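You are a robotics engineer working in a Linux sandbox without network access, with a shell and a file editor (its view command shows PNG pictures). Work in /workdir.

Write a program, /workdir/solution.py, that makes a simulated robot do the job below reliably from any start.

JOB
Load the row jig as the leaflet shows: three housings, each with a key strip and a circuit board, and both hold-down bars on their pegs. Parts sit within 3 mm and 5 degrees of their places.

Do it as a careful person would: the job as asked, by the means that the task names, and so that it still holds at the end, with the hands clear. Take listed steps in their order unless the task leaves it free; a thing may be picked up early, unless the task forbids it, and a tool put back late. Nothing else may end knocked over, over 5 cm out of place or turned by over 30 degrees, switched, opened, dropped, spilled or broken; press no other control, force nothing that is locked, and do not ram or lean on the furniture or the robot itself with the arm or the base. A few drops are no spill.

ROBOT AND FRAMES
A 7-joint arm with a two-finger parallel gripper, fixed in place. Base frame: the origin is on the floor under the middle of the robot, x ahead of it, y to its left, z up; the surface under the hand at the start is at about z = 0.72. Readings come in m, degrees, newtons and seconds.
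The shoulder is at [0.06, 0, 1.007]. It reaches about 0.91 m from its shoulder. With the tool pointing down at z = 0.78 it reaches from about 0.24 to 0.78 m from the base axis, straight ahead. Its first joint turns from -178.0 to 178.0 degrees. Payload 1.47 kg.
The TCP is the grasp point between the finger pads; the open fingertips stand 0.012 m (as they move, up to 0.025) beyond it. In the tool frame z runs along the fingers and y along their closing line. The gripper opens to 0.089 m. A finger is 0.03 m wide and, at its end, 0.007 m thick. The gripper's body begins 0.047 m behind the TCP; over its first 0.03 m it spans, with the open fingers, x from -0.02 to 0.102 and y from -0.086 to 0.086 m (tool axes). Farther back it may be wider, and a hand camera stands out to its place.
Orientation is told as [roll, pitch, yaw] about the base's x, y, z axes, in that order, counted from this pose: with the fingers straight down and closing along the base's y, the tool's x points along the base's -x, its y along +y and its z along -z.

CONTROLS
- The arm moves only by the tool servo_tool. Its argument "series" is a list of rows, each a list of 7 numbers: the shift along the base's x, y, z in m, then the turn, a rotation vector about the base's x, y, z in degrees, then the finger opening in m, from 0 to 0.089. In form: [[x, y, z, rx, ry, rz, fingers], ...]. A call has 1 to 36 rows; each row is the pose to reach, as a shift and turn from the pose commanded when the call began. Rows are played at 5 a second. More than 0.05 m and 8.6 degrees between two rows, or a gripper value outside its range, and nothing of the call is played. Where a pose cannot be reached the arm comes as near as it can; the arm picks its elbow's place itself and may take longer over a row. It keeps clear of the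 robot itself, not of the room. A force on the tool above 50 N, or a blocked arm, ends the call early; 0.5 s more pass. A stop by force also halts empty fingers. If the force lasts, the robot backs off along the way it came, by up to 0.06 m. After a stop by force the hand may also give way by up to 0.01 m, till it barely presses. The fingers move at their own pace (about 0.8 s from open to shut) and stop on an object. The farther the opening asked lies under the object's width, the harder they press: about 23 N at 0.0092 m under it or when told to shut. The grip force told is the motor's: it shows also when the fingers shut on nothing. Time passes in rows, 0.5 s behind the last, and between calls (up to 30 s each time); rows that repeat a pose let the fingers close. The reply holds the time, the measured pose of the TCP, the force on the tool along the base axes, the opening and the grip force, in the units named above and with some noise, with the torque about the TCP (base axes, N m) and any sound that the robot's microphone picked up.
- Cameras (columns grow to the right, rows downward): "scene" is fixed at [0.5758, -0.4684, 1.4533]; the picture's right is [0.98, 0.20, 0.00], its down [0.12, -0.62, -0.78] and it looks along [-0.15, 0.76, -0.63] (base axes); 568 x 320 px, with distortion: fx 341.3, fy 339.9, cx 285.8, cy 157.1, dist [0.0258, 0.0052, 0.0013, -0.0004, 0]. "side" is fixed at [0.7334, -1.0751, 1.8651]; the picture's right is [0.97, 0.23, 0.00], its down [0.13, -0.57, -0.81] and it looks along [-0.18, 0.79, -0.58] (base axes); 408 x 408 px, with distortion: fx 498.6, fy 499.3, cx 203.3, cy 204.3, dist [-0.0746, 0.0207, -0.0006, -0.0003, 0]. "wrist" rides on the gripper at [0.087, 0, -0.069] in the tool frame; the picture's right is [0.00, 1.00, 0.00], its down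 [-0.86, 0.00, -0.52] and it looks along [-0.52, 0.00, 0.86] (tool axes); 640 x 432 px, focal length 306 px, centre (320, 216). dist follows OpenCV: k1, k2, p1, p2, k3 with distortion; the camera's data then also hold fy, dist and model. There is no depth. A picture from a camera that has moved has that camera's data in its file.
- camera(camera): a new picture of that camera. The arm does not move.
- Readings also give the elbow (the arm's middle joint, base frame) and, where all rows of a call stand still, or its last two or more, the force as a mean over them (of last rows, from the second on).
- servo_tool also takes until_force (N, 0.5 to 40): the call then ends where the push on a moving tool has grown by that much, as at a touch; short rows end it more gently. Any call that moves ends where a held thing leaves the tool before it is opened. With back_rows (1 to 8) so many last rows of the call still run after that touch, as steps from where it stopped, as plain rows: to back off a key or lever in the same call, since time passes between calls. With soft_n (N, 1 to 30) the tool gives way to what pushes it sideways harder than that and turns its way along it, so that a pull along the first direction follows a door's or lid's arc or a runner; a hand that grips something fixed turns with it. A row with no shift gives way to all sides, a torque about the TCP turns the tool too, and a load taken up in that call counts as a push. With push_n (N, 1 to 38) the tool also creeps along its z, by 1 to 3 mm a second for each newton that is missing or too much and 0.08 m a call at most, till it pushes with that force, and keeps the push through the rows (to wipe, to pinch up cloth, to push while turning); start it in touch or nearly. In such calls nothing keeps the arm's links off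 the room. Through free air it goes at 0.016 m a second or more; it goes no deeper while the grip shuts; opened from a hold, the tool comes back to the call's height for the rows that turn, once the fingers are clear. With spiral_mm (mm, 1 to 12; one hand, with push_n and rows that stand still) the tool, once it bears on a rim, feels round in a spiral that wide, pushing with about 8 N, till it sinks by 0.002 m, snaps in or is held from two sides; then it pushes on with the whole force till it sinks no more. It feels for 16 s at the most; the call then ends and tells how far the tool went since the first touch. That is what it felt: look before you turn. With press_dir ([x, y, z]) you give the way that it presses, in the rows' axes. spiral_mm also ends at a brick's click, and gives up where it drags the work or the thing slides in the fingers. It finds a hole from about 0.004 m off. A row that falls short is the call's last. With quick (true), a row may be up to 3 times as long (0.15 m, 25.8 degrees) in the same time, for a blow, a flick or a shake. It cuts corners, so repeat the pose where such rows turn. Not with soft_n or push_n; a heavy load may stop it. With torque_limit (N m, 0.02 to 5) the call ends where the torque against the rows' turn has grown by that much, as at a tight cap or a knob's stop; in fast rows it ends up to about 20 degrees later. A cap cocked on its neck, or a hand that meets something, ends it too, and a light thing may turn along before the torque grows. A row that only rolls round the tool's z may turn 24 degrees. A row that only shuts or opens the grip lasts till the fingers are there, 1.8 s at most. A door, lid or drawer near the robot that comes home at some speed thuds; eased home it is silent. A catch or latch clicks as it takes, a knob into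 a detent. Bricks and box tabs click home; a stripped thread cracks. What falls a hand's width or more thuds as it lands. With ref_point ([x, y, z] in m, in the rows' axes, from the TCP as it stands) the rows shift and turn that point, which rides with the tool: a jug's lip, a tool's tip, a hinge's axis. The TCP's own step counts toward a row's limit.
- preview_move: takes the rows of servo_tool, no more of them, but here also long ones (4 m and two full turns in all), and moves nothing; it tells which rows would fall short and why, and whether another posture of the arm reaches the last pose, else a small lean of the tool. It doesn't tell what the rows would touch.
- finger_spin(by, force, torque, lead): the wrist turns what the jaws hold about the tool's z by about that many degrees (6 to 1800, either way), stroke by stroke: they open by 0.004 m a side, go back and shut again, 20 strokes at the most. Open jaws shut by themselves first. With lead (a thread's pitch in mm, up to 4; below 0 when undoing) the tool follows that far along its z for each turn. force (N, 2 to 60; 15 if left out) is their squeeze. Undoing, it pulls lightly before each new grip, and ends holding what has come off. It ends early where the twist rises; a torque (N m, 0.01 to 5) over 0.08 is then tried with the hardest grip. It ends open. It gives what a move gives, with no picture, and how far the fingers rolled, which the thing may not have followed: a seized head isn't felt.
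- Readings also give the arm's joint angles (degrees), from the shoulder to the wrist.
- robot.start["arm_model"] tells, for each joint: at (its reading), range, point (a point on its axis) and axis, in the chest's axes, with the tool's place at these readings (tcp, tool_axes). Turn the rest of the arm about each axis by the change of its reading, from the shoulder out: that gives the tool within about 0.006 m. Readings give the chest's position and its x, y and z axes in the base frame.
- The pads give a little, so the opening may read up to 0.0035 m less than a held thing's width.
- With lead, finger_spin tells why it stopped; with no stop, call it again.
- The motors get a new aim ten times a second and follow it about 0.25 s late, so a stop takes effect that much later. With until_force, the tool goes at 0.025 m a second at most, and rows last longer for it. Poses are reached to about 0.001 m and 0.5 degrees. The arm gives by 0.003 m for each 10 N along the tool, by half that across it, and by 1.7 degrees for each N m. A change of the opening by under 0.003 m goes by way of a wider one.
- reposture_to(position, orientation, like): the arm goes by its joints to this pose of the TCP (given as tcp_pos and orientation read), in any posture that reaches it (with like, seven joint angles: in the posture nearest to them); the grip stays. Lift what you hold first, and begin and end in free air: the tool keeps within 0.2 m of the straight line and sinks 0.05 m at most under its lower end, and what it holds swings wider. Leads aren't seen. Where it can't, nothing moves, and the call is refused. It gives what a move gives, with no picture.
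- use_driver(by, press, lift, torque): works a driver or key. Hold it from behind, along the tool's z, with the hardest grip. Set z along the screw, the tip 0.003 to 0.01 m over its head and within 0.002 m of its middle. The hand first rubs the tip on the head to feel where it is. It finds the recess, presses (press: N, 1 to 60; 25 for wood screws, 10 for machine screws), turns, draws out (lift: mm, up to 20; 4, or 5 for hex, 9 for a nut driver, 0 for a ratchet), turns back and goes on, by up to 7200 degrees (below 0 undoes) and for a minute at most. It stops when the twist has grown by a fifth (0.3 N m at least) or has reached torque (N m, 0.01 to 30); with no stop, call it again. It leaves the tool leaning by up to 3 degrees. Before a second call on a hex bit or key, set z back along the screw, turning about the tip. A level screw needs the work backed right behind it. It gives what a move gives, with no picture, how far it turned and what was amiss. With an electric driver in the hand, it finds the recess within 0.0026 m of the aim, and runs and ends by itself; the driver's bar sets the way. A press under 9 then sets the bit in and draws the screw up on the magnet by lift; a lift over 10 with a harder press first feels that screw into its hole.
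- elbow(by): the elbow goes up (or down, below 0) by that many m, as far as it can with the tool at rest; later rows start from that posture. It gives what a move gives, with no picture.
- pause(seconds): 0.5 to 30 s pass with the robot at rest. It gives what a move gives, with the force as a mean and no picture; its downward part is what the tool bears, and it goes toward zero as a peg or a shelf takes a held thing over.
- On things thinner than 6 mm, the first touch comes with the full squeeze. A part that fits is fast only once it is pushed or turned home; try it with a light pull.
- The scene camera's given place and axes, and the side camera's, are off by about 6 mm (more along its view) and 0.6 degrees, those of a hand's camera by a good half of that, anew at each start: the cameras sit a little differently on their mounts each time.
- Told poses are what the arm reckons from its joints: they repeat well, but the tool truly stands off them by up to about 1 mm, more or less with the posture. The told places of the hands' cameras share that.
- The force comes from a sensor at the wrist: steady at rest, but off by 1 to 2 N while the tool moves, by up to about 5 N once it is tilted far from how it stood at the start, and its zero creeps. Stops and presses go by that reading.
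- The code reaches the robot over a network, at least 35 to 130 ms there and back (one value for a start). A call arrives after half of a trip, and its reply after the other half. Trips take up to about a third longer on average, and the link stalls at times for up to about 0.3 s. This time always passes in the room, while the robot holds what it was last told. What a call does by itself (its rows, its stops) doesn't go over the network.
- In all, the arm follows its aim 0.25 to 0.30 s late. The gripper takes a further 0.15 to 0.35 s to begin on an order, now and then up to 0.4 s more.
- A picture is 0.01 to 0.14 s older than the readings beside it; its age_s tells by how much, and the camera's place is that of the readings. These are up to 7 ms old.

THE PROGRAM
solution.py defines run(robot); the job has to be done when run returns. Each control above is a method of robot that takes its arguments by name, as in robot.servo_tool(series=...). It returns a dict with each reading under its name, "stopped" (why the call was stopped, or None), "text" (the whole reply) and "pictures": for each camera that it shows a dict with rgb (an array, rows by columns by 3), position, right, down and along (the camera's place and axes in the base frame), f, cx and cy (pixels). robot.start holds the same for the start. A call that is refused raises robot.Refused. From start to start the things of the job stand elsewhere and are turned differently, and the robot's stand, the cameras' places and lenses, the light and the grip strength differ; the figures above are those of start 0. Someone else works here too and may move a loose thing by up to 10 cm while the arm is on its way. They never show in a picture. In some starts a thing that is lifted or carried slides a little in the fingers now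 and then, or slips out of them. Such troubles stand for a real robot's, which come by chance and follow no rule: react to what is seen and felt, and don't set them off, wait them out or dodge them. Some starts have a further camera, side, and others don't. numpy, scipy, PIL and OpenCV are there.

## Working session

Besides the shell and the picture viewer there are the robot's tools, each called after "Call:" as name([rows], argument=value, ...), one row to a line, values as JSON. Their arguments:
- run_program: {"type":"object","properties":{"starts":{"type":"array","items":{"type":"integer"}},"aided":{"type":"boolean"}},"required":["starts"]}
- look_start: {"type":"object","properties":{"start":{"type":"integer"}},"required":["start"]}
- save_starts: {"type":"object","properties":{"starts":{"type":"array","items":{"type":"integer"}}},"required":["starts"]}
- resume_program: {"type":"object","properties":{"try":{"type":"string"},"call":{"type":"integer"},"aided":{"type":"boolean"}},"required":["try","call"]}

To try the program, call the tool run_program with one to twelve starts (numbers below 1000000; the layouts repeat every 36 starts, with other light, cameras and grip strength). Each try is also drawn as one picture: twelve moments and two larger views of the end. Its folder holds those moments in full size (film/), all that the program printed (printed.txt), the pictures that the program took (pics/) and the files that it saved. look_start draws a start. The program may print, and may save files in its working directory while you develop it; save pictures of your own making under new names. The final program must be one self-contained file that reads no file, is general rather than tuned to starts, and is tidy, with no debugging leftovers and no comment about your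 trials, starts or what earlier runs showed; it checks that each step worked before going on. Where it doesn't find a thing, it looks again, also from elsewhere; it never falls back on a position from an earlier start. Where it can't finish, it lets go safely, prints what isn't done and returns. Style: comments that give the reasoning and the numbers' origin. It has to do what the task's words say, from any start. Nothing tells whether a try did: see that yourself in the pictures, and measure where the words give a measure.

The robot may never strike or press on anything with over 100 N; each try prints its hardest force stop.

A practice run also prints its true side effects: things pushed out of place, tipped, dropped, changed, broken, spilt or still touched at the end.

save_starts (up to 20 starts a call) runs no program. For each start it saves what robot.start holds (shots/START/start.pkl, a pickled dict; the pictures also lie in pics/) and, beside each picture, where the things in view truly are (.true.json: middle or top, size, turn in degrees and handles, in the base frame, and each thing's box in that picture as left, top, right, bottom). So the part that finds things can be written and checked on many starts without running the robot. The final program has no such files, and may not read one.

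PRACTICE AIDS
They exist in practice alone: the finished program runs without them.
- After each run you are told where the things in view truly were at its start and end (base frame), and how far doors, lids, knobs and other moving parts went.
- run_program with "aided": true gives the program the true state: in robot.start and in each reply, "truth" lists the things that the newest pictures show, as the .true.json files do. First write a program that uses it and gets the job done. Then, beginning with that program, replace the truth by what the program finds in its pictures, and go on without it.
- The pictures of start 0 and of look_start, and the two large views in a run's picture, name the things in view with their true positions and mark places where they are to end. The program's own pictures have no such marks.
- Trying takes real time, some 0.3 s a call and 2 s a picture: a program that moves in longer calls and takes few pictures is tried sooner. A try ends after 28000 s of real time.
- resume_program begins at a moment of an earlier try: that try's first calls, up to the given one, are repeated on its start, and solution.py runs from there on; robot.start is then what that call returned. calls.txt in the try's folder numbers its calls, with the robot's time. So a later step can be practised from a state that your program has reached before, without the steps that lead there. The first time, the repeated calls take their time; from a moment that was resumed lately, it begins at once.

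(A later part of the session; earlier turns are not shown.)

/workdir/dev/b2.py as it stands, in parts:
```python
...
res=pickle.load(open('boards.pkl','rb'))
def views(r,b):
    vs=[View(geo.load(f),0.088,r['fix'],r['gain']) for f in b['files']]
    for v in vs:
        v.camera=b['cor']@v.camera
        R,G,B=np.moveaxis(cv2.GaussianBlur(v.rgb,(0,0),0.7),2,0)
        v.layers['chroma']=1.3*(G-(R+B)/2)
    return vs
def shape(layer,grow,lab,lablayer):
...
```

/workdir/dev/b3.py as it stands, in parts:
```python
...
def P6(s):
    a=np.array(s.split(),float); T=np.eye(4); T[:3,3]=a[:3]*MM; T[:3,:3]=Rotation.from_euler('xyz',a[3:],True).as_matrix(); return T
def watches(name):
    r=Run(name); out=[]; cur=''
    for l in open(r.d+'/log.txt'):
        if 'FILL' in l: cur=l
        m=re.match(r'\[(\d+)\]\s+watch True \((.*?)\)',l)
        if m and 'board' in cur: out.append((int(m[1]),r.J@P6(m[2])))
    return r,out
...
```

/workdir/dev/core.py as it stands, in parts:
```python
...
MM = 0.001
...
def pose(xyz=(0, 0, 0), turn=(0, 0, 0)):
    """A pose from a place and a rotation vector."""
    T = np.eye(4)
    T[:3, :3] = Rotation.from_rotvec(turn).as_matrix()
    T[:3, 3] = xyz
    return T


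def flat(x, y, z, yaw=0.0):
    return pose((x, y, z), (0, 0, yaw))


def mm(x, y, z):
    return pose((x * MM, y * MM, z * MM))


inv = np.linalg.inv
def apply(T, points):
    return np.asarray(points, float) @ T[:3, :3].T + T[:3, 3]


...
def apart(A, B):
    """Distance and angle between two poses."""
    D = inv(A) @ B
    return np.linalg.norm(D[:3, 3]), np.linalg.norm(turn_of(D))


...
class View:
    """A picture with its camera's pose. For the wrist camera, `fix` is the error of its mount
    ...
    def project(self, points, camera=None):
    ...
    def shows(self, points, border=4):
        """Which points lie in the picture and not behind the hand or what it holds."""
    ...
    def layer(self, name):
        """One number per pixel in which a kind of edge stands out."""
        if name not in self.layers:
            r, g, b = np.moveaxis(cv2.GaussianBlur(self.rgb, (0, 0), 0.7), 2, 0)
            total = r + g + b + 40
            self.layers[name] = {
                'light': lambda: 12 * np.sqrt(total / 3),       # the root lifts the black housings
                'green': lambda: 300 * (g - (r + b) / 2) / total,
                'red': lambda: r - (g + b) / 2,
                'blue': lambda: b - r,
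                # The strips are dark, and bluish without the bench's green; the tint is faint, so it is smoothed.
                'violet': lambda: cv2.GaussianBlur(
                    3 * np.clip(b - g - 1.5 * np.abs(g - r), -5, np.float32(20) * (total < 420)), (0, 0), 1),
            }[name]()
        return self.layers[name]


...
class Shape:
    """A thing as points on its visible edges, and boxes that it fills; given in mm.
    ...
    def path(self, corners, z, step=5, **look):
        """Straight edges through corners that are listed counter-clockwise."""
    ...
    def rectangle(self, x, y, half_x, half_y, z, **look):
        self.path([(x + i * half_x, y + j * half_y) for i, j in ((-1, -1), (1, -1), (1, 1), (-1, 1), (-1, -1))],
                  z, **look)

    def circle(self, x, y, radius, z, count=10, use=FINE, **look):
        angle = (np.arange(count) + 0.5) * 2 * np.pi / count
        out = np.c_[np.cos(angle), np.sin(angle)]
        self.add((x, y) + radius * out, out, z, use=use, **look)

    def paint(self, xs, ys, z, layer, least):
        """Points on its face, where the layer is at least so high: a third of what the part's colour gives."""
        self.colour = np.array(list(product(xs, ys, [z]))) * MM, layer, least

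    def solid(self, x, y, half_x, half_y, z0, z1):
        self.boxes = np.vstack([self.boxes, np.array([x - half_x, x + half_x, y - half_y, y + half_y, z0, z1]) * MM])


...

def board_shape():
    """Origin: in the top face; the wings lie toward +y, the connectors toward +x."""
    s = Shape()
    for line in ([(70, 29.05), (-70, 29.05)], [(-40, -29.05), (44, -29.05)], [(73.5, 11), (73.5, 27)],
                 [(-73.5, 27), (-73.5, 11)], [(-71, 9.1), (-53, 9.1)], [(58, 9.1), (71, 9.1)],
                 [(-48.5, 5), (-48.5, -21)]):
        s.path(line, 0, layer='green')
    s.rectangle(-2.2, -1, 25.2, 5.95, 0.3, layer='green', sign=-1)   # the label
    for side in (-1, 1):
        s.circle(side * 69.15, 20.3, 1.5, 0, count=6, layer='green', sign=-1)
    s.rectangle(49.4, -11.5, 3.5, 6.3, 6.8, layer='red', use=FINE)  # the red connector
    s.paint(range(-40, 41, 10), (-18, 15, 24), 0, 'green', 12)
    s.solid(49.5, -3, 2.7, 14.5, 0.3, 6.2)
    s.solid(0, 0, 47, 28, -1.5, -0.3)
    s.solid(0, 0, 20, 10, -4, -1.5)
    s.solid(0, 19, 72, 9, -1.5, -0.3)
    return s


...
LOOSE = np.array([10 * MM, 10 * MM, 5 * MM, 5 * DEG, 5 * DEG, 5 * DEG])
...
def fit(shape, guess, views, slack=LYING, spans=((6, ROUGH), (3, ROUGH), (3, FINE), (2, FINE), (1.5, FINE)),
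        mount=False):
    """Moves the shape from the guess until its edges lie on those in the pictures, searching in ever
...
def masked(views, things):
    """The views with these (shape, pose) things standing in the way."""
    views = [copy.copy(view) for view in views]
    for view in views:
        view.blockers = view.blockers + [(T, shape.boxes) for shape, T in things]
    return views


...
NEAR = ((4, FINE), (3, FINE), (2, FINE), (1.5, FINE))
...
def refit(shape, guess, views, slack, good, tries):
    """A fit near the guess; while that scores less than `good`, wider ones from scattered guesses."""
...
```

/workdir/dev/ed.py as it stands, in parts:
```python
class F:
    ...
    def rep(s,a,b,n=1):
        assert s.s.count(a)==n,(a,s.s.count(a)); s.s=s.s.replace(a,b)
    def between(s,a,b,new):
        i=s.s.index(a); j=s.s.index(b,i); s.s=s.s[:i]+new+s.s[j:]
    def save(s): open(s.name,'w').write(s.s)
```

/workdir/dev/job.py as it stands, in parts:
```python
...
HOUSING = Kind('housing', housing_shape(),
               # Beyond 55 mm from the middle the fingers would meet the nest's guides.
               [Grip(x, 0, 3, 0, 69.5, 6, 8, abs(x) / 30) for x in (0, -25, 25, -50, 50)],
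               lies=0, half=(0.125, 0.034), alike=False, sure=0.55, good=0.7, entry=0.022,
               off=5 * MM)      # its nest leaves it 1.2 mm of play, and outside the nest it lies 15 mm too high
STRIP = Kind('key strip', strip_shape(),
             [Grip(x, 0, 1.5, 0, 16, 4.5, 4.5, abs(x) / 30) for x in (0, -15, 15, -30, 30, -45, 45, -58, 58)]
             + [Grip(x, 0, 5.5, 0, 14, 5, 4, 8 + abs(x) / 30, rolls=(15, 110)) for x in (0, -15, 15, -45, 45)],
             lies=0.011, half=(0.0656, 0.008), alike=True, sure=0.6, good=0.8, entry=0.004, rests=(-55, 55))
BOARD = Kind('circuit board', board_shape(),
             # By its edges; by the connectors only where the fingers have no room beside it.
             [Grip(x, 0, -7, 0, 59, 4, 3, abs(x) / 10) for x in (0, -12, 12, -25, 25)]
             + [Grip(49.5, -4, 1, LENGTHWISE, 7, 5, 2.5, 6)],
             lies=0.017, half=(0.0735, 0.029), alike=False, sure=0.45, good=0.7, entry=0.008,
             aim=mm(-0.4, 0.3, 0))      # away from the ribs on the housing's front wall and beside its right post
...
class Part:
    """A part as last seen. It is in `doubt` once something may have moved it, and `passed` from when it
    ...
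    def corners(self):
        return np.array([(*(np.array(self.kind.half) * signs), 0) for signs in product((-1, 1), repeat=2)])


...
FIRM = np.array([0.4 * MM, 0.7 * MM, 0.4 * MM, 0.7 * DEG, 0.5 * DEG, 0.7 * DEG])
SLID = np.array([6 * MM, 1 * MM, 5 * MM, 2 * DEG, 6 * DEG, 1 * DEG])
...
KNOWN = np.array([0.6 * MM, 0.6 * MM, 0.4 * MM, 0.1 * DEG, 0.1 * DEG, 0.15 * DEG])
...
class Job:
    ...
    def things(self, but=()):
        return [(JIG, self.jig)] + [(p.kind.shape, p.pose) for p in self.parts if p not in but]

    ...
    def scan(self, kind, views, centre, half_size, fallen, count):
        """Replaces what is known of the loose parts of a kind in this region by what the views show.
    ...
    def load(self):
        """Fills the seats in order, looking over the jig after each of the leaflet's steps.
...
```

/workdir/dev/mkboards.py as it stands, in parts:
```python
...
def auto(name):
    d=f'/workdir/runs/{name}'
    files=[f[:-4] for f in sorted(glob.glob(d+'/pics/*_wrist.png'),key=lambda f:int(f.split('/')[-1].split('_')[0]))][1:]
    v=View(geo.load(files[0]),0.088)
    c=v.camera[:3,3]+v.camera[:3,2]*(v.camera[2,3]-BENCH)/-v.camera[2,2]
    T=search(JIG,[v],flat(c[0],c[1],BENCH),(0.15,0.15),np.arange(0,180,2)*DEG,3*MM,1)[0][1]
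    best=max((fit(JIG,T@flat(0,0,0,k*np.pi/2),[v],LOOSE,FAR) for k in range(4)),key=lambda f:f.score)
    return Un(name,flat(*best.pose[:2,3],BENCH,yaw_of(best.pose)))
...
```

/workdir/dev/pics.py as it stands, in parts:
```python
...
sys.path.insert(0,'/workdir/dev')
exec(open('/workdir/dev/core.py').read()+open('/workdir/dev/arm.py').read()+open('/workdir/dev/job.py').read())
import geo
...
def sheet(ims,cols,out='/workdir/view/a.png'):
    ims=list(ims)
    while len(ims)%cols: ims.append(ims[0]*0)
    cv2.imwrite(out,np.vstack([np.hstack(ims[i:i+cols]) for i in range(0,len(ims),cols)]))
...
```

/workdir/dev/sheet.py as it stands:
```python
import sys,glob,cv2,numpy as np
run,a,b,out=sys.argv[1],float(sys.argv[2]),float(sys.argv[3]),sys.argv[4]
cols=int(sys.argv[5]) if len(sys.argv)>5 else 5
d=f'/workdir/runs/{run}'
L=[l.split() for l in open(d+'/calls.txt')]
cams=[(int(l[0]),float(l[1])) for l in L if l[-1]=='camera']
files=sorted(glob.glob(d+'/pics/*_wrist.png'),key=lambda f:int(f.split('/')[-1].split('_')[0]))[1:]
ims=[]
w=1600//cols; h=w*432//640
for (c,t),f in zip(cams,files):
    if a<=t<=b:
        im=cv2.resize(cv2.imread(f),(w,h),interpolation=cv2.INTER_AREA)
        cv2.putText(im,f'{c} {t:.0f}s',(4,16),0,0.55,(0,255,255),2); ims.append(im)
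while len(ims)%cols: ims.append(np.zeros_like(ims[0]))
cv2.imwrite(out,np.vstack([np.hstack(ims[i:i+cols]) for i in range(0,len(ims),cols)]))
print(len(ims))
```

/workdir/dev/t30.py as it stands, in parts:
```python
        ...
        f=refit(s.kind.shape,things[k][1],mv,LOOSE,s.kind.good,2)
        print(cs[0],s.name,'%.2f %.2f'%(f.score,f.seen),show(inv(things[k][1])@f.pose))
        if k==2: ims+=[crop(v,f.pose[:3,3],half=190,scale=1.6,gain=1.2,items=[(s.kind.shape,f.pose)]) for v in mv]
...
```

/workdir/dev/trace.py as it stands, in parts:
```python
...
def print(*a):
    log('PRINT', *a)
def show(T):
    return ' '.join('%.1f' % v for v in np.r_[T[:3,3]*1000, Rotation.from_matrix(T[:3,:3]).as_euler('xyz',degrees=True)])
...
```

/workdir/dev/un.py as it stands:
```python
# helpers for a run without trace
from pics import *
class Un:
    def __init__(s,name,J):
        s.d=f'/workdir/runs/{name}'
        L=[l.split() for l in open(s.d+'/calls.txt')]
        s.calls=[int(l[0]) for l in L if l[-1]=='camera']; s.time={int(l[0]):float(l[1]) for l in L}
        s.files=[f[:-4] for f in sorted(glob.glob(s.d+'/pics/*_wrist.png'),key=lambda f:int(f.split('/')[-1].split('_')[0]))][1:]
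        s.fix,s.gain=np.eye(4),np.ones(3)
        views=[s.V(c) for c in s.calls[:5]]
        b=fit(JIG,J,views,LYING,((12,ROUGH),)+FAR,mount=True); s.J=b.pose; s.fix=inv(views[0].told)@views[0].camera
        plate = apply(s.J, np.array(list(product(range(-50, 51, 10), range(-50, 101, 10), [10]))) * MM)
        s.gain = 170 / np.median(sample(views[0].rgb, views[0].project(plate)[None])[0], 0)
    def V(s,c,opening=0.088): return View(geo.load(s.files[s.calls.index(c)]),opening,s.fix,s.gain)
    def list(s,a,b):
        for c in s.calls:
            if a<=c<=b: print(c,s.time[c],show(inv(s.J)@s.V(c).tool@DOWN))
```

View /tmp/s1.png

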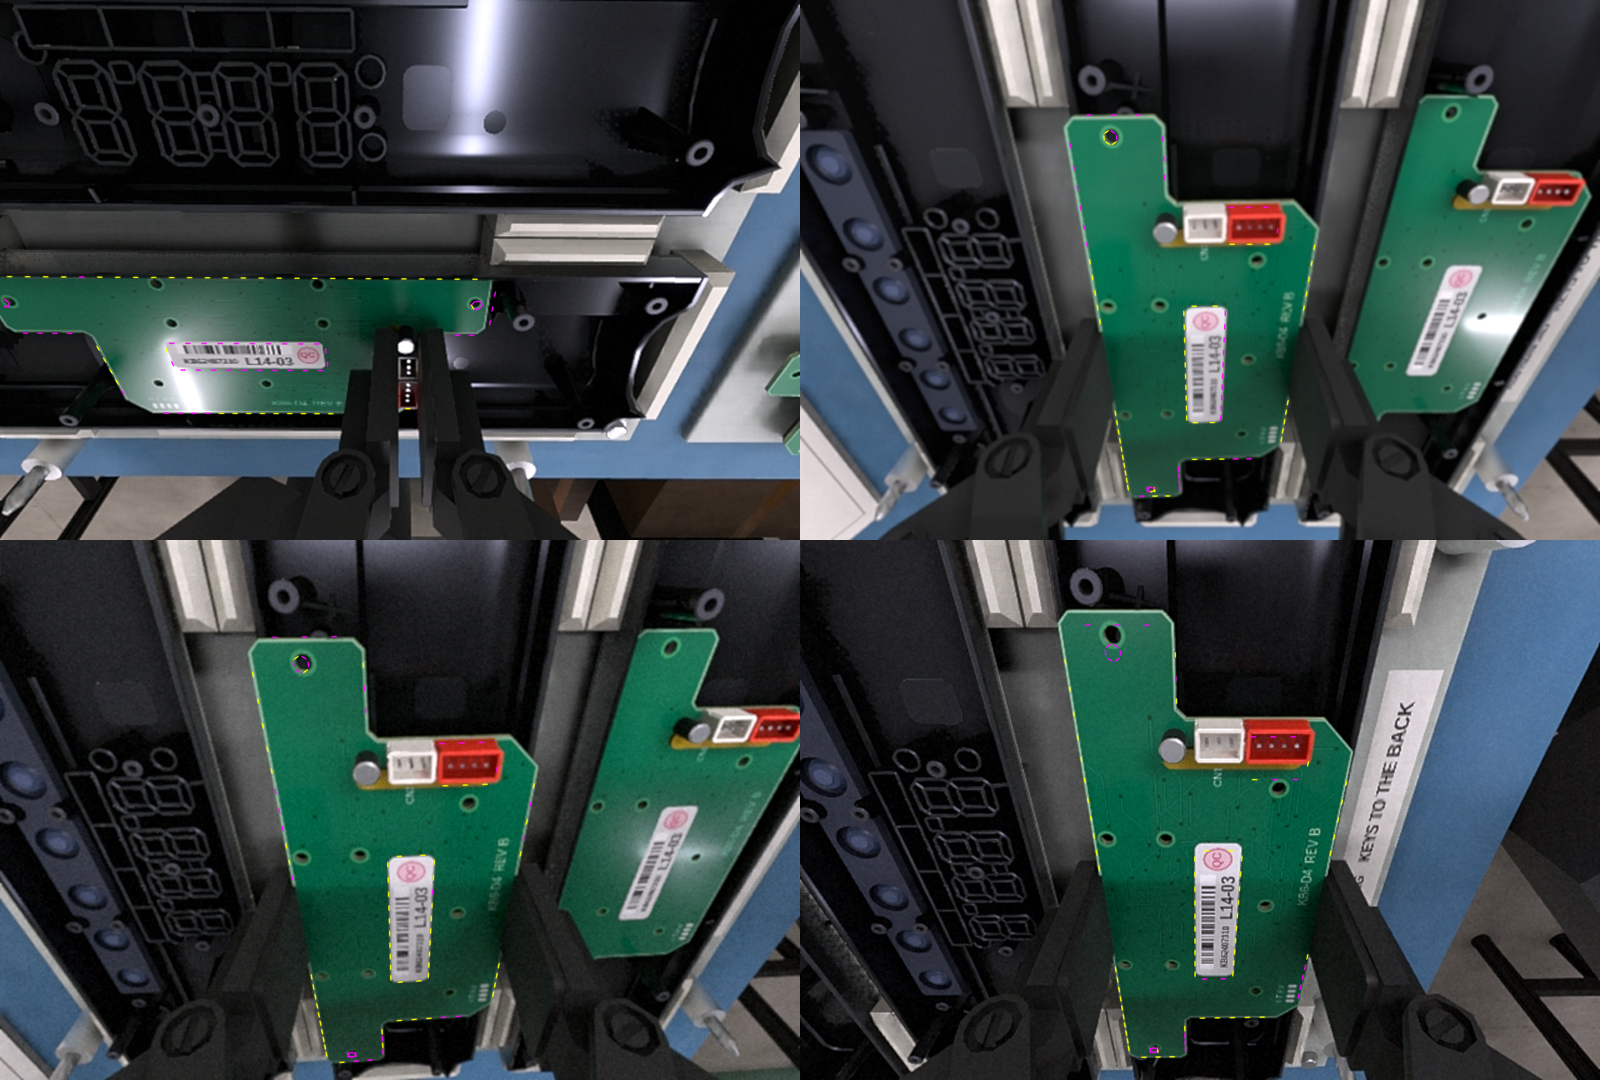

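```bash
cd /workdir/dev && cat > b5.py <<'EOF'
from b4 import *
def outline():
    s=Shape()
    for line in ([(70, 29.5), (-70, 29.5)], [(-40, -29.5), (44, -29.5)], [(73.9, 11), (73.9, 27)],
                 [(-73.9, 27), (-73.9, 11)], [(-71, 8.6), (-53, 8.6)], [(58, 8.6), (71, 8.6)],
                 [(-49.1, 5), (-49.1, -21)]):
        s.path(line, 0, layer='chroma')
    for side in (-1, 1):
        s.circle(side * 69.15, 20.3, 1.4, 0, count=6, layer='chroma', sign=-1)
    s.boxes=BOARD.shape.boxes
    return s
O=outline()
def rect(vs,T,half=(80,36),k=5):
    x,y=np.meshgrid(np.arange(-half[0],half[0],1/k),np.arange(half[1],-half[1],-1/k))
    g=apply(T,np.stack([x,y,0*x],-1)*MM); v=vs[1]
    return np.clip(cv2.remap(v.rgb,*np.float32(np.moveaxis(v.project(g),2,0)),cv2.INTER_CUBIC)*1.2,0,255).astype(np.uint8)[...,::-1].copy()
ims=[]
for n in ('056_start340','051_start243','058_start415','056_start342'):
    r=res[n]
    for row in (-88,0,88):
        b=[b for b in r['boards'] if b['row']==row][0]
        vs=views(r,b)
        f=max((fit(O,b['pose']@mm(dx,0,0),vs,LOOSE,NEAR) for dx in (-4,0,4)),key=lambda f:f.score)
        print(n,row,'%.2f'%f.score,show(inv(r['J']@mm(0,row+1.4,26.2))@f.pose),'old',show(inv(r['J']@mm(0,row+1.4,26.2))@b['pose']))
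        im=rect(vs,f.pose,k=3.3)
        for x in (-27.4,23): cv2.line(im,(int((80+x)*3.3),80),(int((80+x)*3.3),160),(0,255,255),1)
        ims.append(im)
sheet(ims,3,'/tmp/s1.png')
EOF
python3 b5.py
```

```text
056_start340 -88 0.92 [ 2.8 -0.2  3.3 -1.4 -1.8  0.1] old [-0.2 -0.2  2.8 -1.8 -1.7  0.1]
056_start340 0 0.90 [-0.9  0.9  0.1  0.7 -0.1  0.1] old [-1.2  1.  -0.1  0.  -0.1  0.2]
056_start340 88 0.86 [-1.3  0.5  0.2  0.1  0.3  0.7] old [-1.6  0.6  0.2  0.   0.1  0.7]
051_start243 -88 0.90 [ 2.4  1.3  1.6  2.1 -1.6  0. ] old [-0.6  1.4  1.4  1.5 -1.7  0. ]
051_start243 0 0.91 [-0.5  1.8  0.2  0.2  0.5 -0.2] old [-0.9  2.   0.  -0.3  0.  -0.1]
051_start243 88 0.87 [ 1.7  0.2  0.3 -0.1  0.3  0.7] old [ 1.3  0.   0.1  0.3 -0.   0.7]
058_start415 -88 0.91 [ 2.4 -0.2  2.9 -1.7 -1.6  0.3] old [-0.9 -0.2  2.6 -1.8 -1.6  0.2]
058_start415 0 0.93 [-0.3  0.2  0.2  0.5 -0.1  0.1] old [-0.4  0.2 -0.1 -0.  -0.   0.1]
058_start415 88 0.95 [ 1.4 -0.2 -0.3  0.3  0.1  0.8] old [ 1.2 -0.2 -0.5  0.   0.1  0.9]
056_start342 -88 0.94 [ 1.4 -0.6  0.3  0.1  0.2  0.5] old [ 1.  -0.6  0.3  0.  -0.1  0.7]
056_start342 0 0.87 [-1.6  0.7  0.2 -0.3  0.1  0. ] old [-2.   0.8  0.4 -0.2 -0.2 -0. ]
056_start342 88 0.84 [-0.1 -0.   1.   0.9 -0.3  0.2] old [-0.5 -0.   0.5  0.1 -0.3  0.2]
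```

View /tmp/s1.png

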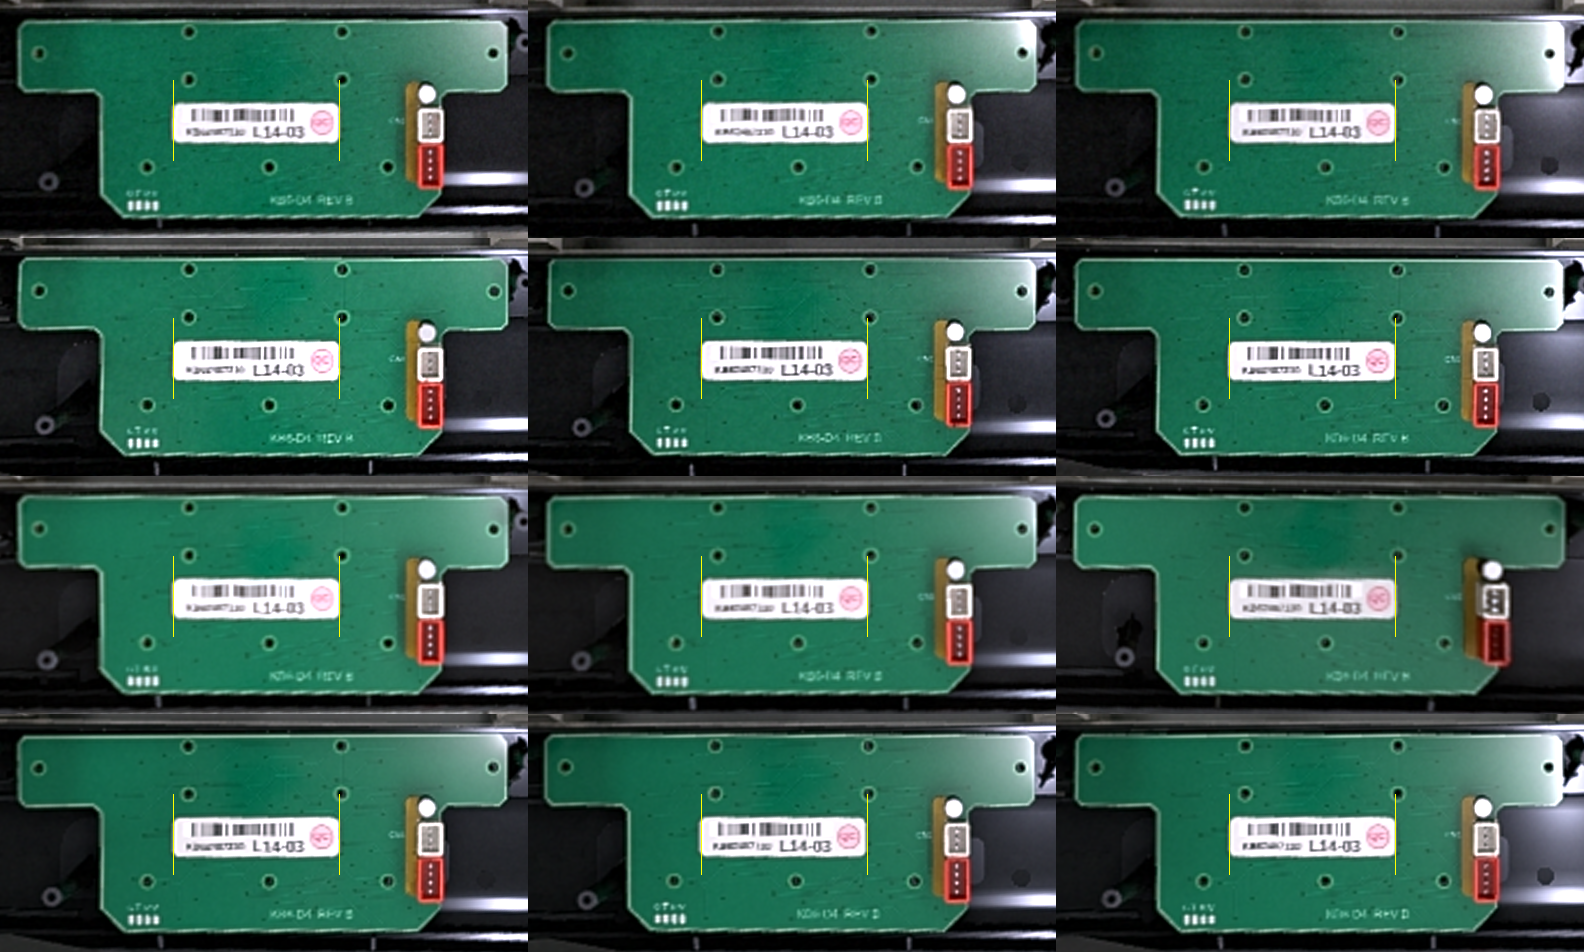

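```bash
cd /workdir/dev && cat cfg2.py gain317.py ed.py; cat > b6.py <<'EOF'
from b4 import *
# mean flattened board, to measure holes and chamfers
from b5x import *
EOF
sed -n '1,/^ims=\[\]/p' b5.py | grep -v '^ims' > b5x.py; cat >> b6.py <<'EOF'
acc=0;n=0;k=8
for name in res:
    if name[:3] in ('052','056') and res[name]['boards']:
        r=res[name]
        for b in r['boards'][1::5]:
            vs=views(r,b); f=fit(O,b['pose'],vs,LOOSE,NEAR)
            if f.score>0.85:
                for v in vs:
                    im=rect([v,v],f.pose,k=k).astype(float)
                    x,y=np.meshgrid(np.arange(-80,80,1/k),np.arange(36,-36,-1/k))
                    m=v.shows(apply(f.pose,np.stack([x,y,0*x],-1).reshape(-1,3)*MM)).reshape(x.shape)[...,None]
                    acc=acc+im*m;n=n+m
im=(acc/n); np.save('meanboard.npy',im)
im=im.astype(np.uint8).copy()
for x in range(-80,81,10): cv2.line(im,((80+x)*k,0),((80+x)*k,8),(0,255,255),1); cv2.putText(im,str(x),((80+x)*k-10,20),0,0.4,(0,255,255),1)
for y in range(-30,31,10): cv2.line(im,(0,(36-y)*k),(8,(36-y)*k),(0,255,255),1); cv2.putText(im,str(y),(10,(36-y)*k+4),0,0.4,(0,255,255),1)
cv2.imwrite('/tmp/s1.png',im)
g=np.load('meanboard.npy'); ch=g[...,1]-(g[...,0]+g[...,2])/2
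for x,y in ((-69.15,20.3),(69.15,20.3),(-22.7,26.9),(23.6,26.9),(-22.7,12.2),(23.6,12.2),(-35.3,-14.3),(1.5,-14.3),(37.6,-14.3)):
    i,j=int((80+x)*k),int((36-y)*k); p=g[j-16:j+17,i-16:i+17,1]; w=np.maximum(0,np.median(p)*0.7-p); yy,xx=np.mgrid[j-16:j+17,i-16:i+17]
    print('%.2f %.2f'%((w*xx).sum()/w.sum()/k-80,36-(w*yy).sum()/w.sum()/k))
from scipy import ndimage
m=ndimage.binary_fill_holes(ch>np.median(ch[ch>20])*0.5)
c=max(cv2.findContours(m.astype(np.uint8),0,1)[0],key=len); print((cv2.approxPolyDP(c,5,True)[:,0]/k*(1,-1)+(-80,36)).round(1).tolist())
EOF
python3 b6.py
```

```text
GAIN=[1.2,1.2,1.37]

def _g(s, r, t): s.arm.gain = np.array(GAIN)
wrapm(Job, 'find_jig', after=_g)
class F:
    def __init__(s,name): s.name='/workdir/dev/'+name; s.s=open(s.name).read()
    def rep(s,a,b,n=1):
        assert s.s.count(a)==n,(a,s.s.count(a)); s.s=s.s.replace(a,b)
    def between(s,a,b,new):
        i=s.s.index(a); j=s.s.index(b,i); s.s=s.s[:i]+new+s.s[j:]
    def save(s): open(s.name,'w').write(s.s)
-68.07 19.89
69.58 19.96
-22.66 26.47
23.67 26.49
-22.69 11.96
23.67 11.99
-35.18 -14.51
1.73 -14.49
37.70 -14.49
[[-74.1, 26.8], [-74.2, 11.4], [-72.8, 9.0], [-52.1, 8.4], [-49.9, 6.9], [-49.2, -22.0], [-44.0, -28.1], [-41.0, -29.6], [46.8, -29.1], [51.0, -25.1], [51.8, -22.6], [47.2, -21.9], [43.0, -17.0], [43.5, 10.6], [45.0, 11.9], [49.6, 12.2], [53.8, 8.1], [70.2, 8.5], [72.4, 9.2], [73.6, 11.8], [73.4, 26.4], [72.8, 28.1], [70.8, 29.2], [-71.4, 29.5]]
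```

View /tmp/s1.png

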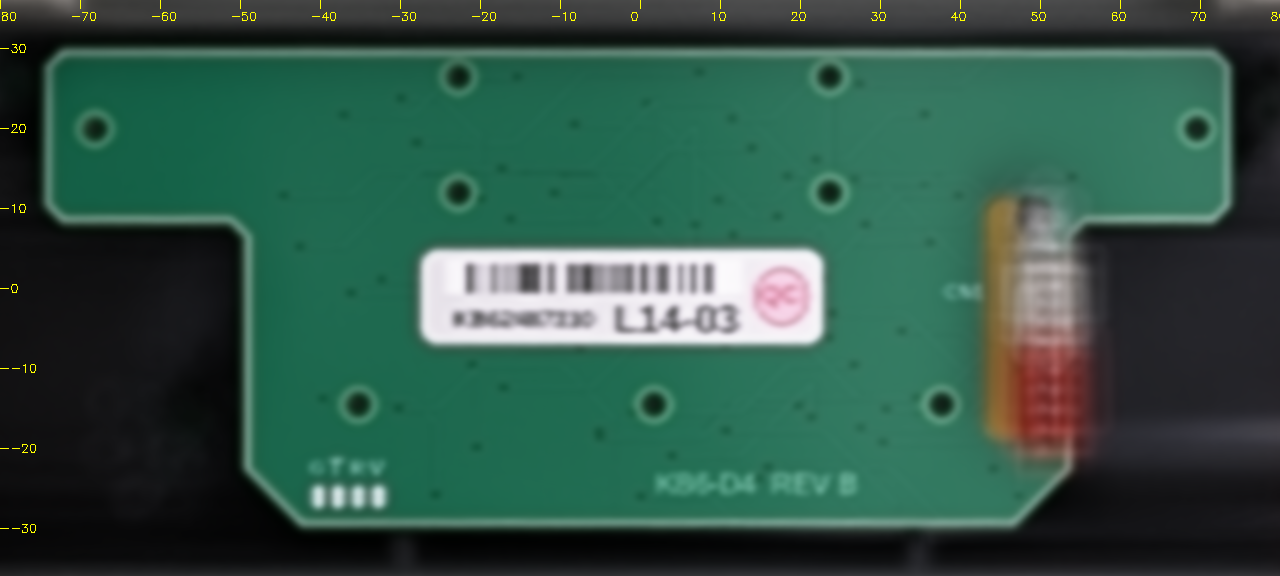

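```bash
cd /workdir/dev && cat > e8.py <<'EOF'
from ed import F
f=F('core.py')
f.rep("""                'green': lambda: 300 * (g - (r + b) / 2) / total,
""","""                'green': lambda: 1.3 * (g - (r + b) / 2),
""")
f.between("def board_shape():","    s.solid(49.5, -3, 2.7",'''def board_shape():
    """Origin: in the top face; the wings lie toward +y, the connectors toward +x."""
    s = Shape()
    for line in ([(70, 29.5), (-70, 29.5)], [(-40, -29.5), (44, -29.5)], [(-71, 8.6), (-53, 8.6)],
                 [(58, 8.6), (71, 8.6)]):
        s.path(line, 0, layer='green')
    # The long edges fit just as well when shifted along themselves; the short ones and the holes have to outweigh them.
    for line in ([(73.8, 11), (73.8, 27)], [(-74.1, 27), (-74.1, 11)], [(-49.2, 5), (-49.2, -21)],
                 [(-48.2, -23.6), (-43.2, -28.6)]):
        s.path(line, 0, step=2.5, layer='green')
    for x, y in ((-68.1, 19.9), (69.6, 19.9), *product((-22.7, 23.7), (12, 26.5)),
                 *product((-35.2, 1.7, 37.7), [-14.5])):
        s.circle(x, y, 1.35, 0, count=6, layer='green', sign=-1)
    s.rectangle(-2.3, -1, 25.2, 5.95, 0.3, layer='green', sign=-1)   # the label
    s.paint(range(-40, 41, 10), (-18, 15, 24), 0, 'green', 14)
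''')
f.save()
f=F('job.py')
print([l for l in (open('/workdir/dev/arm.py').read()+f.s).split('\n') if 'aim' in l])
EOF
python3 e8.py; grep -n "good=0.7, entry=0.008" -A1 *.py | head -4
cat > b7.py <<'EOF'
from b3 import *
def work(name):
    r=res[name]; out=[]
    for b in r['boards'][::max(1,len(r['boards'])//2)][:2]:
        vs=views(r,b); s=BOARD.shape
        t=max((fit(s,b['pose']@mm(dx,0,0),vs,LOOSE,NEAR) for dx in (0,3,-3)),key=lambda f:f.score)
        fs=[fit(s,t.pose@mm(dx,dy,0),vs,LOOSE,NEAR) for dx,dy in ((1.5,1.5),(-1.5,-1.5),(3.5,0),(-3.5,0),(6,1))]
        bad=[f.score for f in fs if apart(f.pose,t.pose)[0]>0.7*MM]
        out.append([t.score,max(bad,default=0),*show(inv(b['pose'])@t.pose)])
    return out
def workc(name):
    r,ws=watches(name); out=[]; s=BOARD.shape
    for c,T in ws[::3]:
        v=r.views(c)[0]
        t=refit(s,T,[v],SLID,0.95,6); firm=fit(s,T,[v],FIRM,NEAR)
        fs=[fit(s,t.pose@mm(dx,0,dz),[v],sl,NEAR) for dx,dz in ((1,0),(-1,0),(2,0),(-3,0),(0,1.5)) for sl in (FIRM,SLID)]
        bad=[f.score for f in fs if np.abs(apply(f.pose,Part(BOARD,T).corners())-apply(t.pose,Part(BOARD,T).corners()))[:,:2].max()>1*MM]
        out.append([t.score,max(bad,default=0),*show(inv(T)@t.pose),firm.score])
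    return out
if __name__=='__main__':
    names=[n for n in res if res[n] and res[n]['boards']]
    with Pool(2) as p:
        A=np.array(sum(p.map(work,names,1),[])); B=np.array(sum(p.map(workc,[n for n in names if n[:3] in('052','056')],1),[]))
    for D in (A,B):
        print(len(D),'true',np.percentile(D[:,0],[0,2,10,50,90]).round(2),'false',np.percentile(D[:,1],[50,90,98,100]).round(2),'margin',np.percentile(D[:,0]-D[:,1],[0,2,10]).round(2),'d',np.median(D[:,2:8],0),D[:,2:8].std(0).round(2))
    print('firm',np.percentile(B[:,8],[0,2,10,50,90]).round(2))
EOF
OMP_NUM_THREADS=1 OPENBLAS_NUM_THREADS=1 timeout 570 python3 b7.py
```

```text
['        Rows count from the measured pose, so a lag of the joints behind their aim cancels."""', "# and still count as seated: the job's 3 mm, less twice the error of measuring; aim: where it is put, from its place;", "Kind = namedtuple('Kind', 'name shape grips lies half alike sure good entry off aim rests',", "             aim=mm(-0.4, 0.3, 0))      # away from the ribs on the housing's front wall and beside its right post", '            place = self.seen_place(seat, view) @ kind.aim']
e.py:7:f.rep("sure=0.45, good=0.7, entry=0.008)","""sure=0.45, good=0.7, entry=0.008,
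e.py-8-             aim=mm(-0.6, 0.5, 0))      # away from the ribs on the housing's front wall and beside its right post""")
--
job.py:35:             lies=0.017, half=(0.0735, 0.029), alike=False, sure=0.45, good=0.7, entry=0.008,
112 true [0.77 0.82 0.87 0.94 0.98] false [0.44 0.46 0.48 0.49] margin [0.43 0.44 0.47] d [0.2 0.  0.4 0.3 0.1 0. ] [0.54 0.13 0.43 0.82 0.3  0.08]
158 true [0.7  0.75 0.9  0.96 0.99] false [0.54 0.64 0.68 0.8 ] margin [0.02 0.14 0.33] d [-0.2   0.   -0.3  -0.25  0.1   0.  ] [0.69 0.33 0.42 0.6  0.32 0.13]
firm [0.6  0.65 0.81 0.95 0.99]
```

```bash
cd /workdir/dev && cat > b8.py <<'EOF'
from b3 import *
import builtins
_refit=refit
def work(name):
    r=res[name]; d=f'/workdir/runs/{name}'
    files=[f[:-4] for f in sorted(glob.glob(d+'/pics/*_wrist.png'),key=lambda f:int(f.split('/')[-1].split('_')[0]))][1:]
    vs=[View(geo.load(f),0.088,r['fix'],r['gain']) for f in files[5:11]]
    j=Job.__new__(Job); j.jig=r['J']; j.parts=[]; j.failed=[]; j.homes=[]
    j.scan(BOARD,vs,j.jig@flat(0,0.06,0),(0.64,0.32),False,7)
    sc=[fit(BOARD.shape,p.pose,masked(vs,j.things(but=j.parts)),LOOSE,NEAR) for p in j.parts]
    return name,[round(f.score,2) for f in sc],[show(inv(j.jig)@f.pose)[2] for f in sc]
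if __name__=='__main__':
    with Pool(2) as p: o=p.map(work,[n for n in res if res[n]],1)
    for n,s,z in o:
        if len(s)!=3 or min(s)<0.85: print(n,s,z)
    print(np.percentile(sum([s for n,s,z in o],[]),[0,5,50]),np.percentile(sum([z for n,s,z in o],[]),[0,5,50,95,100]))
EOF
OMP_NUM_THREADS=1 OPENBLAS_NUM_THREADS=1 timeout 570 python3 b8.py; grep -h STOP ../runs/05[26]*/log.txt | sed 's/.*STOP//' | cut -c1-60 | sed 's/[0-9.]\+/N/g' | sort | uniq -c
```

```text
051_start219 [0.83, 0.77, 0.77] [np.float64(18.1), np.float64(16.4), np.float64(16.4)]
051_start222 [0.83, 0.8, 0.77] [np.float64(16.7), np.float64(17.3), np.float64(16.5)]
051_start225 [0.83, 0.81, 0.8] [np.float64(16.8), np.float64(16.5), np.float64(17.5)]
051_start228 [0.77, 0.76, 0.76] [np.float64(17.2), np.float64(17.0), np.float64(17.3)]
051_start231 [0.86, 0.84, 0.78] [np.float64(17.1), np.float64(17.1), np.float64(17.5)]
051_start234 [0.8, 0.73, 0.72] [np.float64(17.8), np.float64(16.7), np.float64(17.4)]
051_start237 [0.86, 0.86, 0.82] [np.float64(16.8), np.float64(16.6), np.float64(16.8)]
051_start249 [0.81, 0.78, 0.77] [np.float64(17.2), np.float64(17.1), np.float64(17.3)]
052_start125 [0.83, 0.79, 0.78] [np.float64(17.1), np.float64(17.4), np.float64(17.1)]
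052_start219 [0.83, 0.79, 0.76] [np.float64(18.0), np.float64(16.4), np.float64(16.6)]
052_start225 [0.85, 0.82, 0.78] [np.float64(17.1), np.float64(16.8), np.float64(18.0)]
052_start234 [0.79, 0.72, 0.71] [np.float64(17.8), np.float64(16.6), np.float64(17.5)]
052_start256 [0.95, 0.88, 0.81] [np.float64(17.2), np.float64(17.0), np.float64(17.4)]
052_start259 [0.87, 0.8, 0.77] [np.float64(17.0), np.float64(17.0), np.float64(16.9)]
052_start262 [0.79, 0.78, 0.78] [np.float64(16.6), np.float64(16.7), np.float64(17.2)]
052_start87 [0.77, 0.73, 0.71] [np.float64(17.1), np.float64(16.7), np.float64(17.2)]
053_start290 [0.9, 0.85, 0.83] [np.float64(17.1), np.float64(17.0), np.float64(17.0)]
053_start293 [0.76, 0.75, 0.74] [np.float64(16.1), np.float64(16.6), np.float64(16.5)]
053_start296 [0.87, 0.72, 0.68] [np.float64(17.1), np.float64(17.2), np.float64(17.0)]
053_start299 [0.81, 0.75, 0.75] [np.float64(17.4), np.float64(17.2), np.float64(17.5)]
053_start302 [0.86, 0.84, 0.81] [np.float64(17.3), np.float64(16.6), np.float64(16.7)]
053_start311 [0.84, 0.84, 0.84] [np.float64(17.4), np.float64(16.9), np.float64(17.1)]
053_start314 [0.9, 0.89, 0.83] [np.float64(16.8), np.float64(16.8), np.float64(16.8)]
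053_start317 [0.82, 0.73, 0.72] [np.float64(17.8), np.float64(17.2), np.float64(16.8)]
053_start320 [0.89, 0.86, 0.82] [np.float64(17.2), np.float64(17.0), np.float64(17.3)]
053_start323 [0.81, 0.81, 0.8] [np.float64(17.6), np.float64(17.9), np.float64(17.5)]
056_start317 [0.8, 0.74, 0.74] [np.float64(17.2), np.float64(17.2), np.float64(16.6)]
056_start340 [0.83, 0.83, 0.82] [np.float64(16.2), np.float64(16.4), np.float64(16.2)]
056_start342 [0.84, 0.82, 0.81] [np.float64(17.0), np.float64(17.5), np.float64(17.2)]
056_start343 [0.96, 0.93, 0.79] [np.float64(17.1), np.float64(16.8), np.float64(16.6)]
056_start346 [0.83, 0.82, 0.81] [np.float64(17.0), np.float64(17.1), np.float64(16.9)]
056_start351 [0.8, 0.77, 0.76] [np.float64(16.5), np.float64(16.4), np.float64(17.4)]
056_start353 [0.89, 0.86, 0.84] [np.float64(17.7), np.float64(17.2), np.float64(17.3)]
056_start355 [0.84, 0.83, 0.8] [np.float64(17.1), np.float64(17.6), np.float64(17.0)]
056_start358 [0.95, 0.9, 0.83] [np.float64(16.9), np.float64(16.9), np.float64(16.9)]
058_start400 [0.8, 0.81, 0.79] [np.float64(17.2), np.float64(17.0), np.float64(16.7)]
058_start403 [0.86, 0.85, 0.8] [np.float64(16.6), np.float64(17.1), np.float64(16.6)]
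058_start409 [0.84, 0.83, 0.82] [np.float64(17.4), np.float64(16.9), np.float64(17.1)]
058_start412 [0.85, 0.72, 0.7] [np.float64(17.8), np.float64(17.2), np.float64(17.0)]
058_start415 [0.81, 0.8, 0.8] [np.float64(16.9), np.float64(17.0), np.float64(17.2)]
058_start418 [0.88, 0.78, 0.77] [np.float64(16.9), np.float64(16.9), np.float64(17.0)]
058_start421 [0.79, 0.71, 0.7] [np.float64(17.9), np.float64(16.6), np.float64(16.6)]
058_start424 [0.83, 0.77, 0.75] [np.float64(16.7), np.float64(16.5), np.float64(17.2)]
058_start425 [0.86, 0.78, 0.72] [np.float64(17.9), np.float64(17.5), np.float64(17.2)]
058_start427 [0.76, 0.75, 0.69] [np.float64(17.4), np.float64(17.0), np.float64(17.1)]
[0.68 0.72 0.83] [16.1 16.5 17.1 17.8 18.1]
     20  stopped in row N: the force on the tool changed by as much
     43  stopped in row N: the force on the tool changed by as much 
      4  stopped in row N: the held thing left the tool; the comman
      4  stopped in row N: the held thing left the tool; the command
```

```bash
cd /workdir/dev && python3 sheet.py 058_start400 780 1000 /tmp/s1.png 8; sed -n '540,575p' ../runs/058_start400/calls.txt | tr '\n' ';'
```

```text
48
540 779.9 s servo_tool;541 779.9 s camera;542 781.0 s servo_tool;543 782.2 s servo_tool;544 783.4 s servo_tool;545 784.6 s servo_tool;546 785.9 s servo_tool;547 787.1 s servo_tool;548 788.3 s servo_tool;549 789.5 s servo_tool;550 790.7 s servo_tool;551 791.9 s servo_tool;552 793.1 s servo_tool;553 795.0 s servo_tool;554 796.0 s servo_tool;555 797.4 s servo_tool;556 798.6 s servo_tool;557 799.8 s servo_tool;558 800.6 s servo_tool;559 801.5 s elbow;560 803.5 s servo_tool;561 803.5 s camera;562 805.6 s servo_tool;563 805.6 s camera;564 807.7 s servo_tool;565 807.7 s camera;566 811.7 s servo_tool;567 811.8 s camera;568 814.6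 s servo_tool;569 816.4 s servo_tool;570 817.8 s servo_tool;571 819.4 s servo_tool;572 819.5 s camera;573 821.5 s servo_tool;574 822.5 s servo_tool;575 824.7 s servo_tool;
```

View /tmp/s1.png

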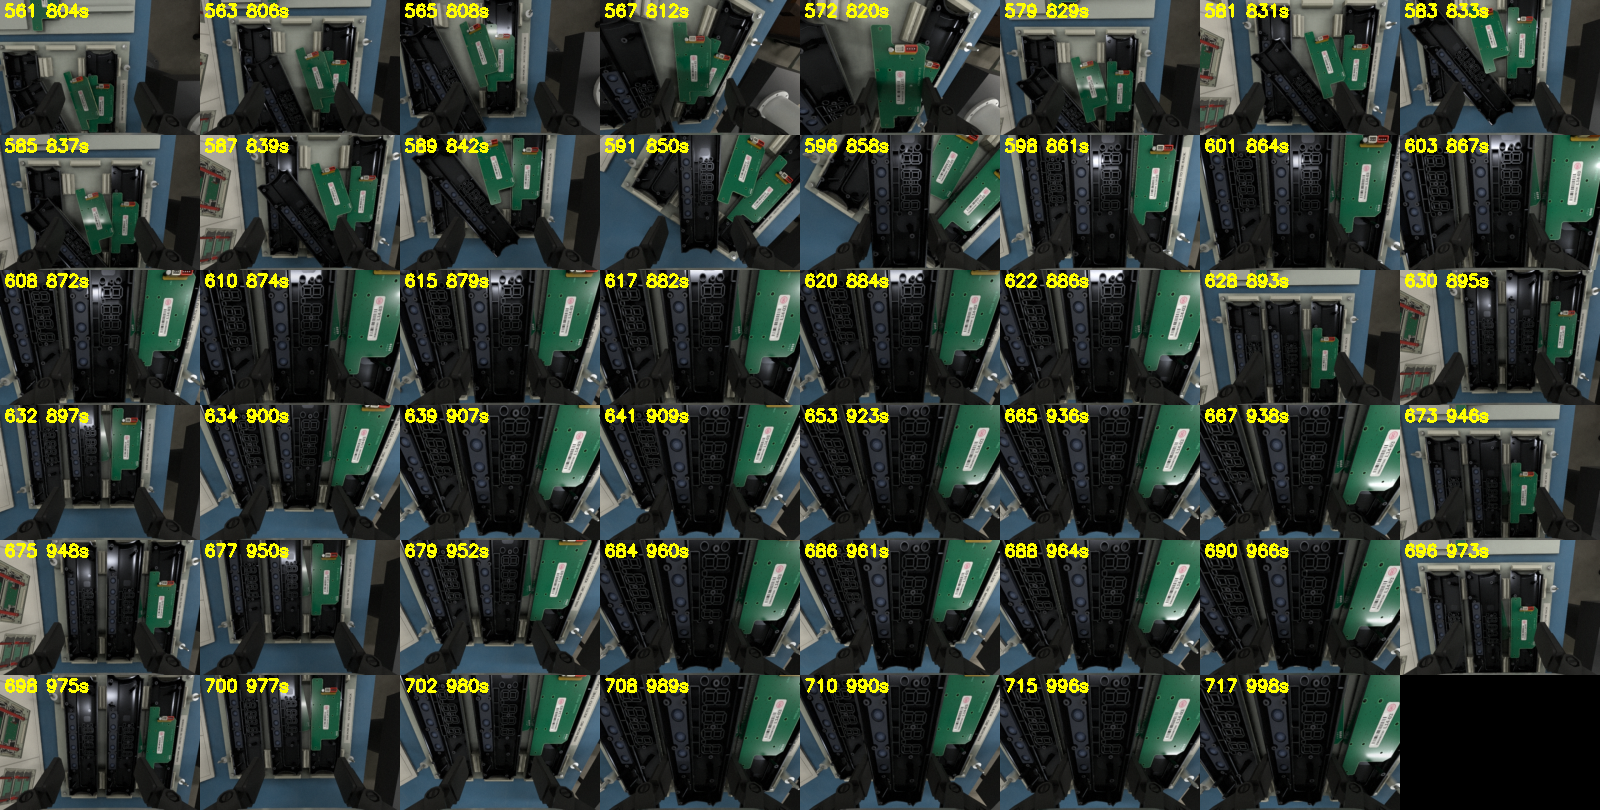

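```bash
cd /workdir/dev && cat > b9.py <<'EOF'
from b3 import *
from mkboards import auto
def work(name):
    r=Run(name); out=[]; cur=''
    for l in open(r.d+'/log.txt'):
        if 'FILL' in l: cur=l
        m=re.match(r'\[(\d+)\]\s+watch True \((.*?)\)',l)
        if m and ('board' in cur or 'strip' in cur):
            T=P6(m[2]); row={'front':-88,'middle':0,'back':88}[cur.split()[2]]
            if abs(T[0,3])<0.01 and abs(T[1,3]/MM-row)<30:
                k=BOARD if 'board' in cur else STRIP
                v=r.views(int(m[1]))[0]
                others=[(k.shape,r.J@T)]+[(HOUSING.shape,r.J@mm(0,y,10.2)) for y in (-88,0,88) if y!=row]+([(STRIP.shape,r.J@mm(0,row+21.2,13.7))] if k is BOARD else [])
                f=fit(HOUSING.shape,r.J@mm(0,row,10.2),masked([v],others),KNOWN*(2,2,1,1,1,2),NEAR)
                out.append((k is BOARD,f.score,f.seen))
    return out
if __name__=='__main__':
    with Pool(2) as p: a=np.array(sum(p.map(work,[n for n in res if n[:3] in('052','056')],1),[]))
    for b in (0,1):
        x=a[a[:,0]==b]; print(b,len(x),np.percentile(x[:,1],[0,1,5,20,50]).round(2),np.percentile(x[:,2],[0,5,50]).round(2))
    u=auto('058_start400')
    for c in (433,436,458,486,529):
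        v=u.V(c,0.058); b=refit(BOARD.shape,u.J@mm(0,1.4,50),[v],LOOSE*2,0.8,12)
        f=fit(HOUSING.shape,u.J@mm(0,0,10.2),masked([v],[(BOARD.shape,b.pose)]),KNOWN*(2,2,1,1,1,2),NEAR); print(c,'%.2f'%b.score,show(inv(u.J)@b.pose),'housing %.2f %.2f'%f[1:])
EOF
OMP_NUM_THREADS=1 OPENBLAS_NUM_THREADS=1 timeout 570 python3 b9.py
```

```text
0 235 [0.56 0.58 0.61 0.65 0.7 ] [0.33 0.36 0.42]
1 390 [0.38 0.49 0.53 0.58 0.64] [0.15 0.22 0.32]
433 0.98 [-1.4  2.8 51.1  0.6  0.4  0.1] housing 0.23 0.28
436 0.98 [-2.1  2.8 47.8  1.5  0.4  0.1] housing 0.19 0.28
458 0.96 [-0.9  6.5 48.8  2.2 -0.1 -0. ] housing 0.20 0.29
486 0.99 [-0.6  3.5 44.9  1.5  0.3  0.1] housing 0.21 0.31
529 0.96 [-0.1  3.7 44.2  0.8  0.3  0.2] housing 0.18 0.33
```

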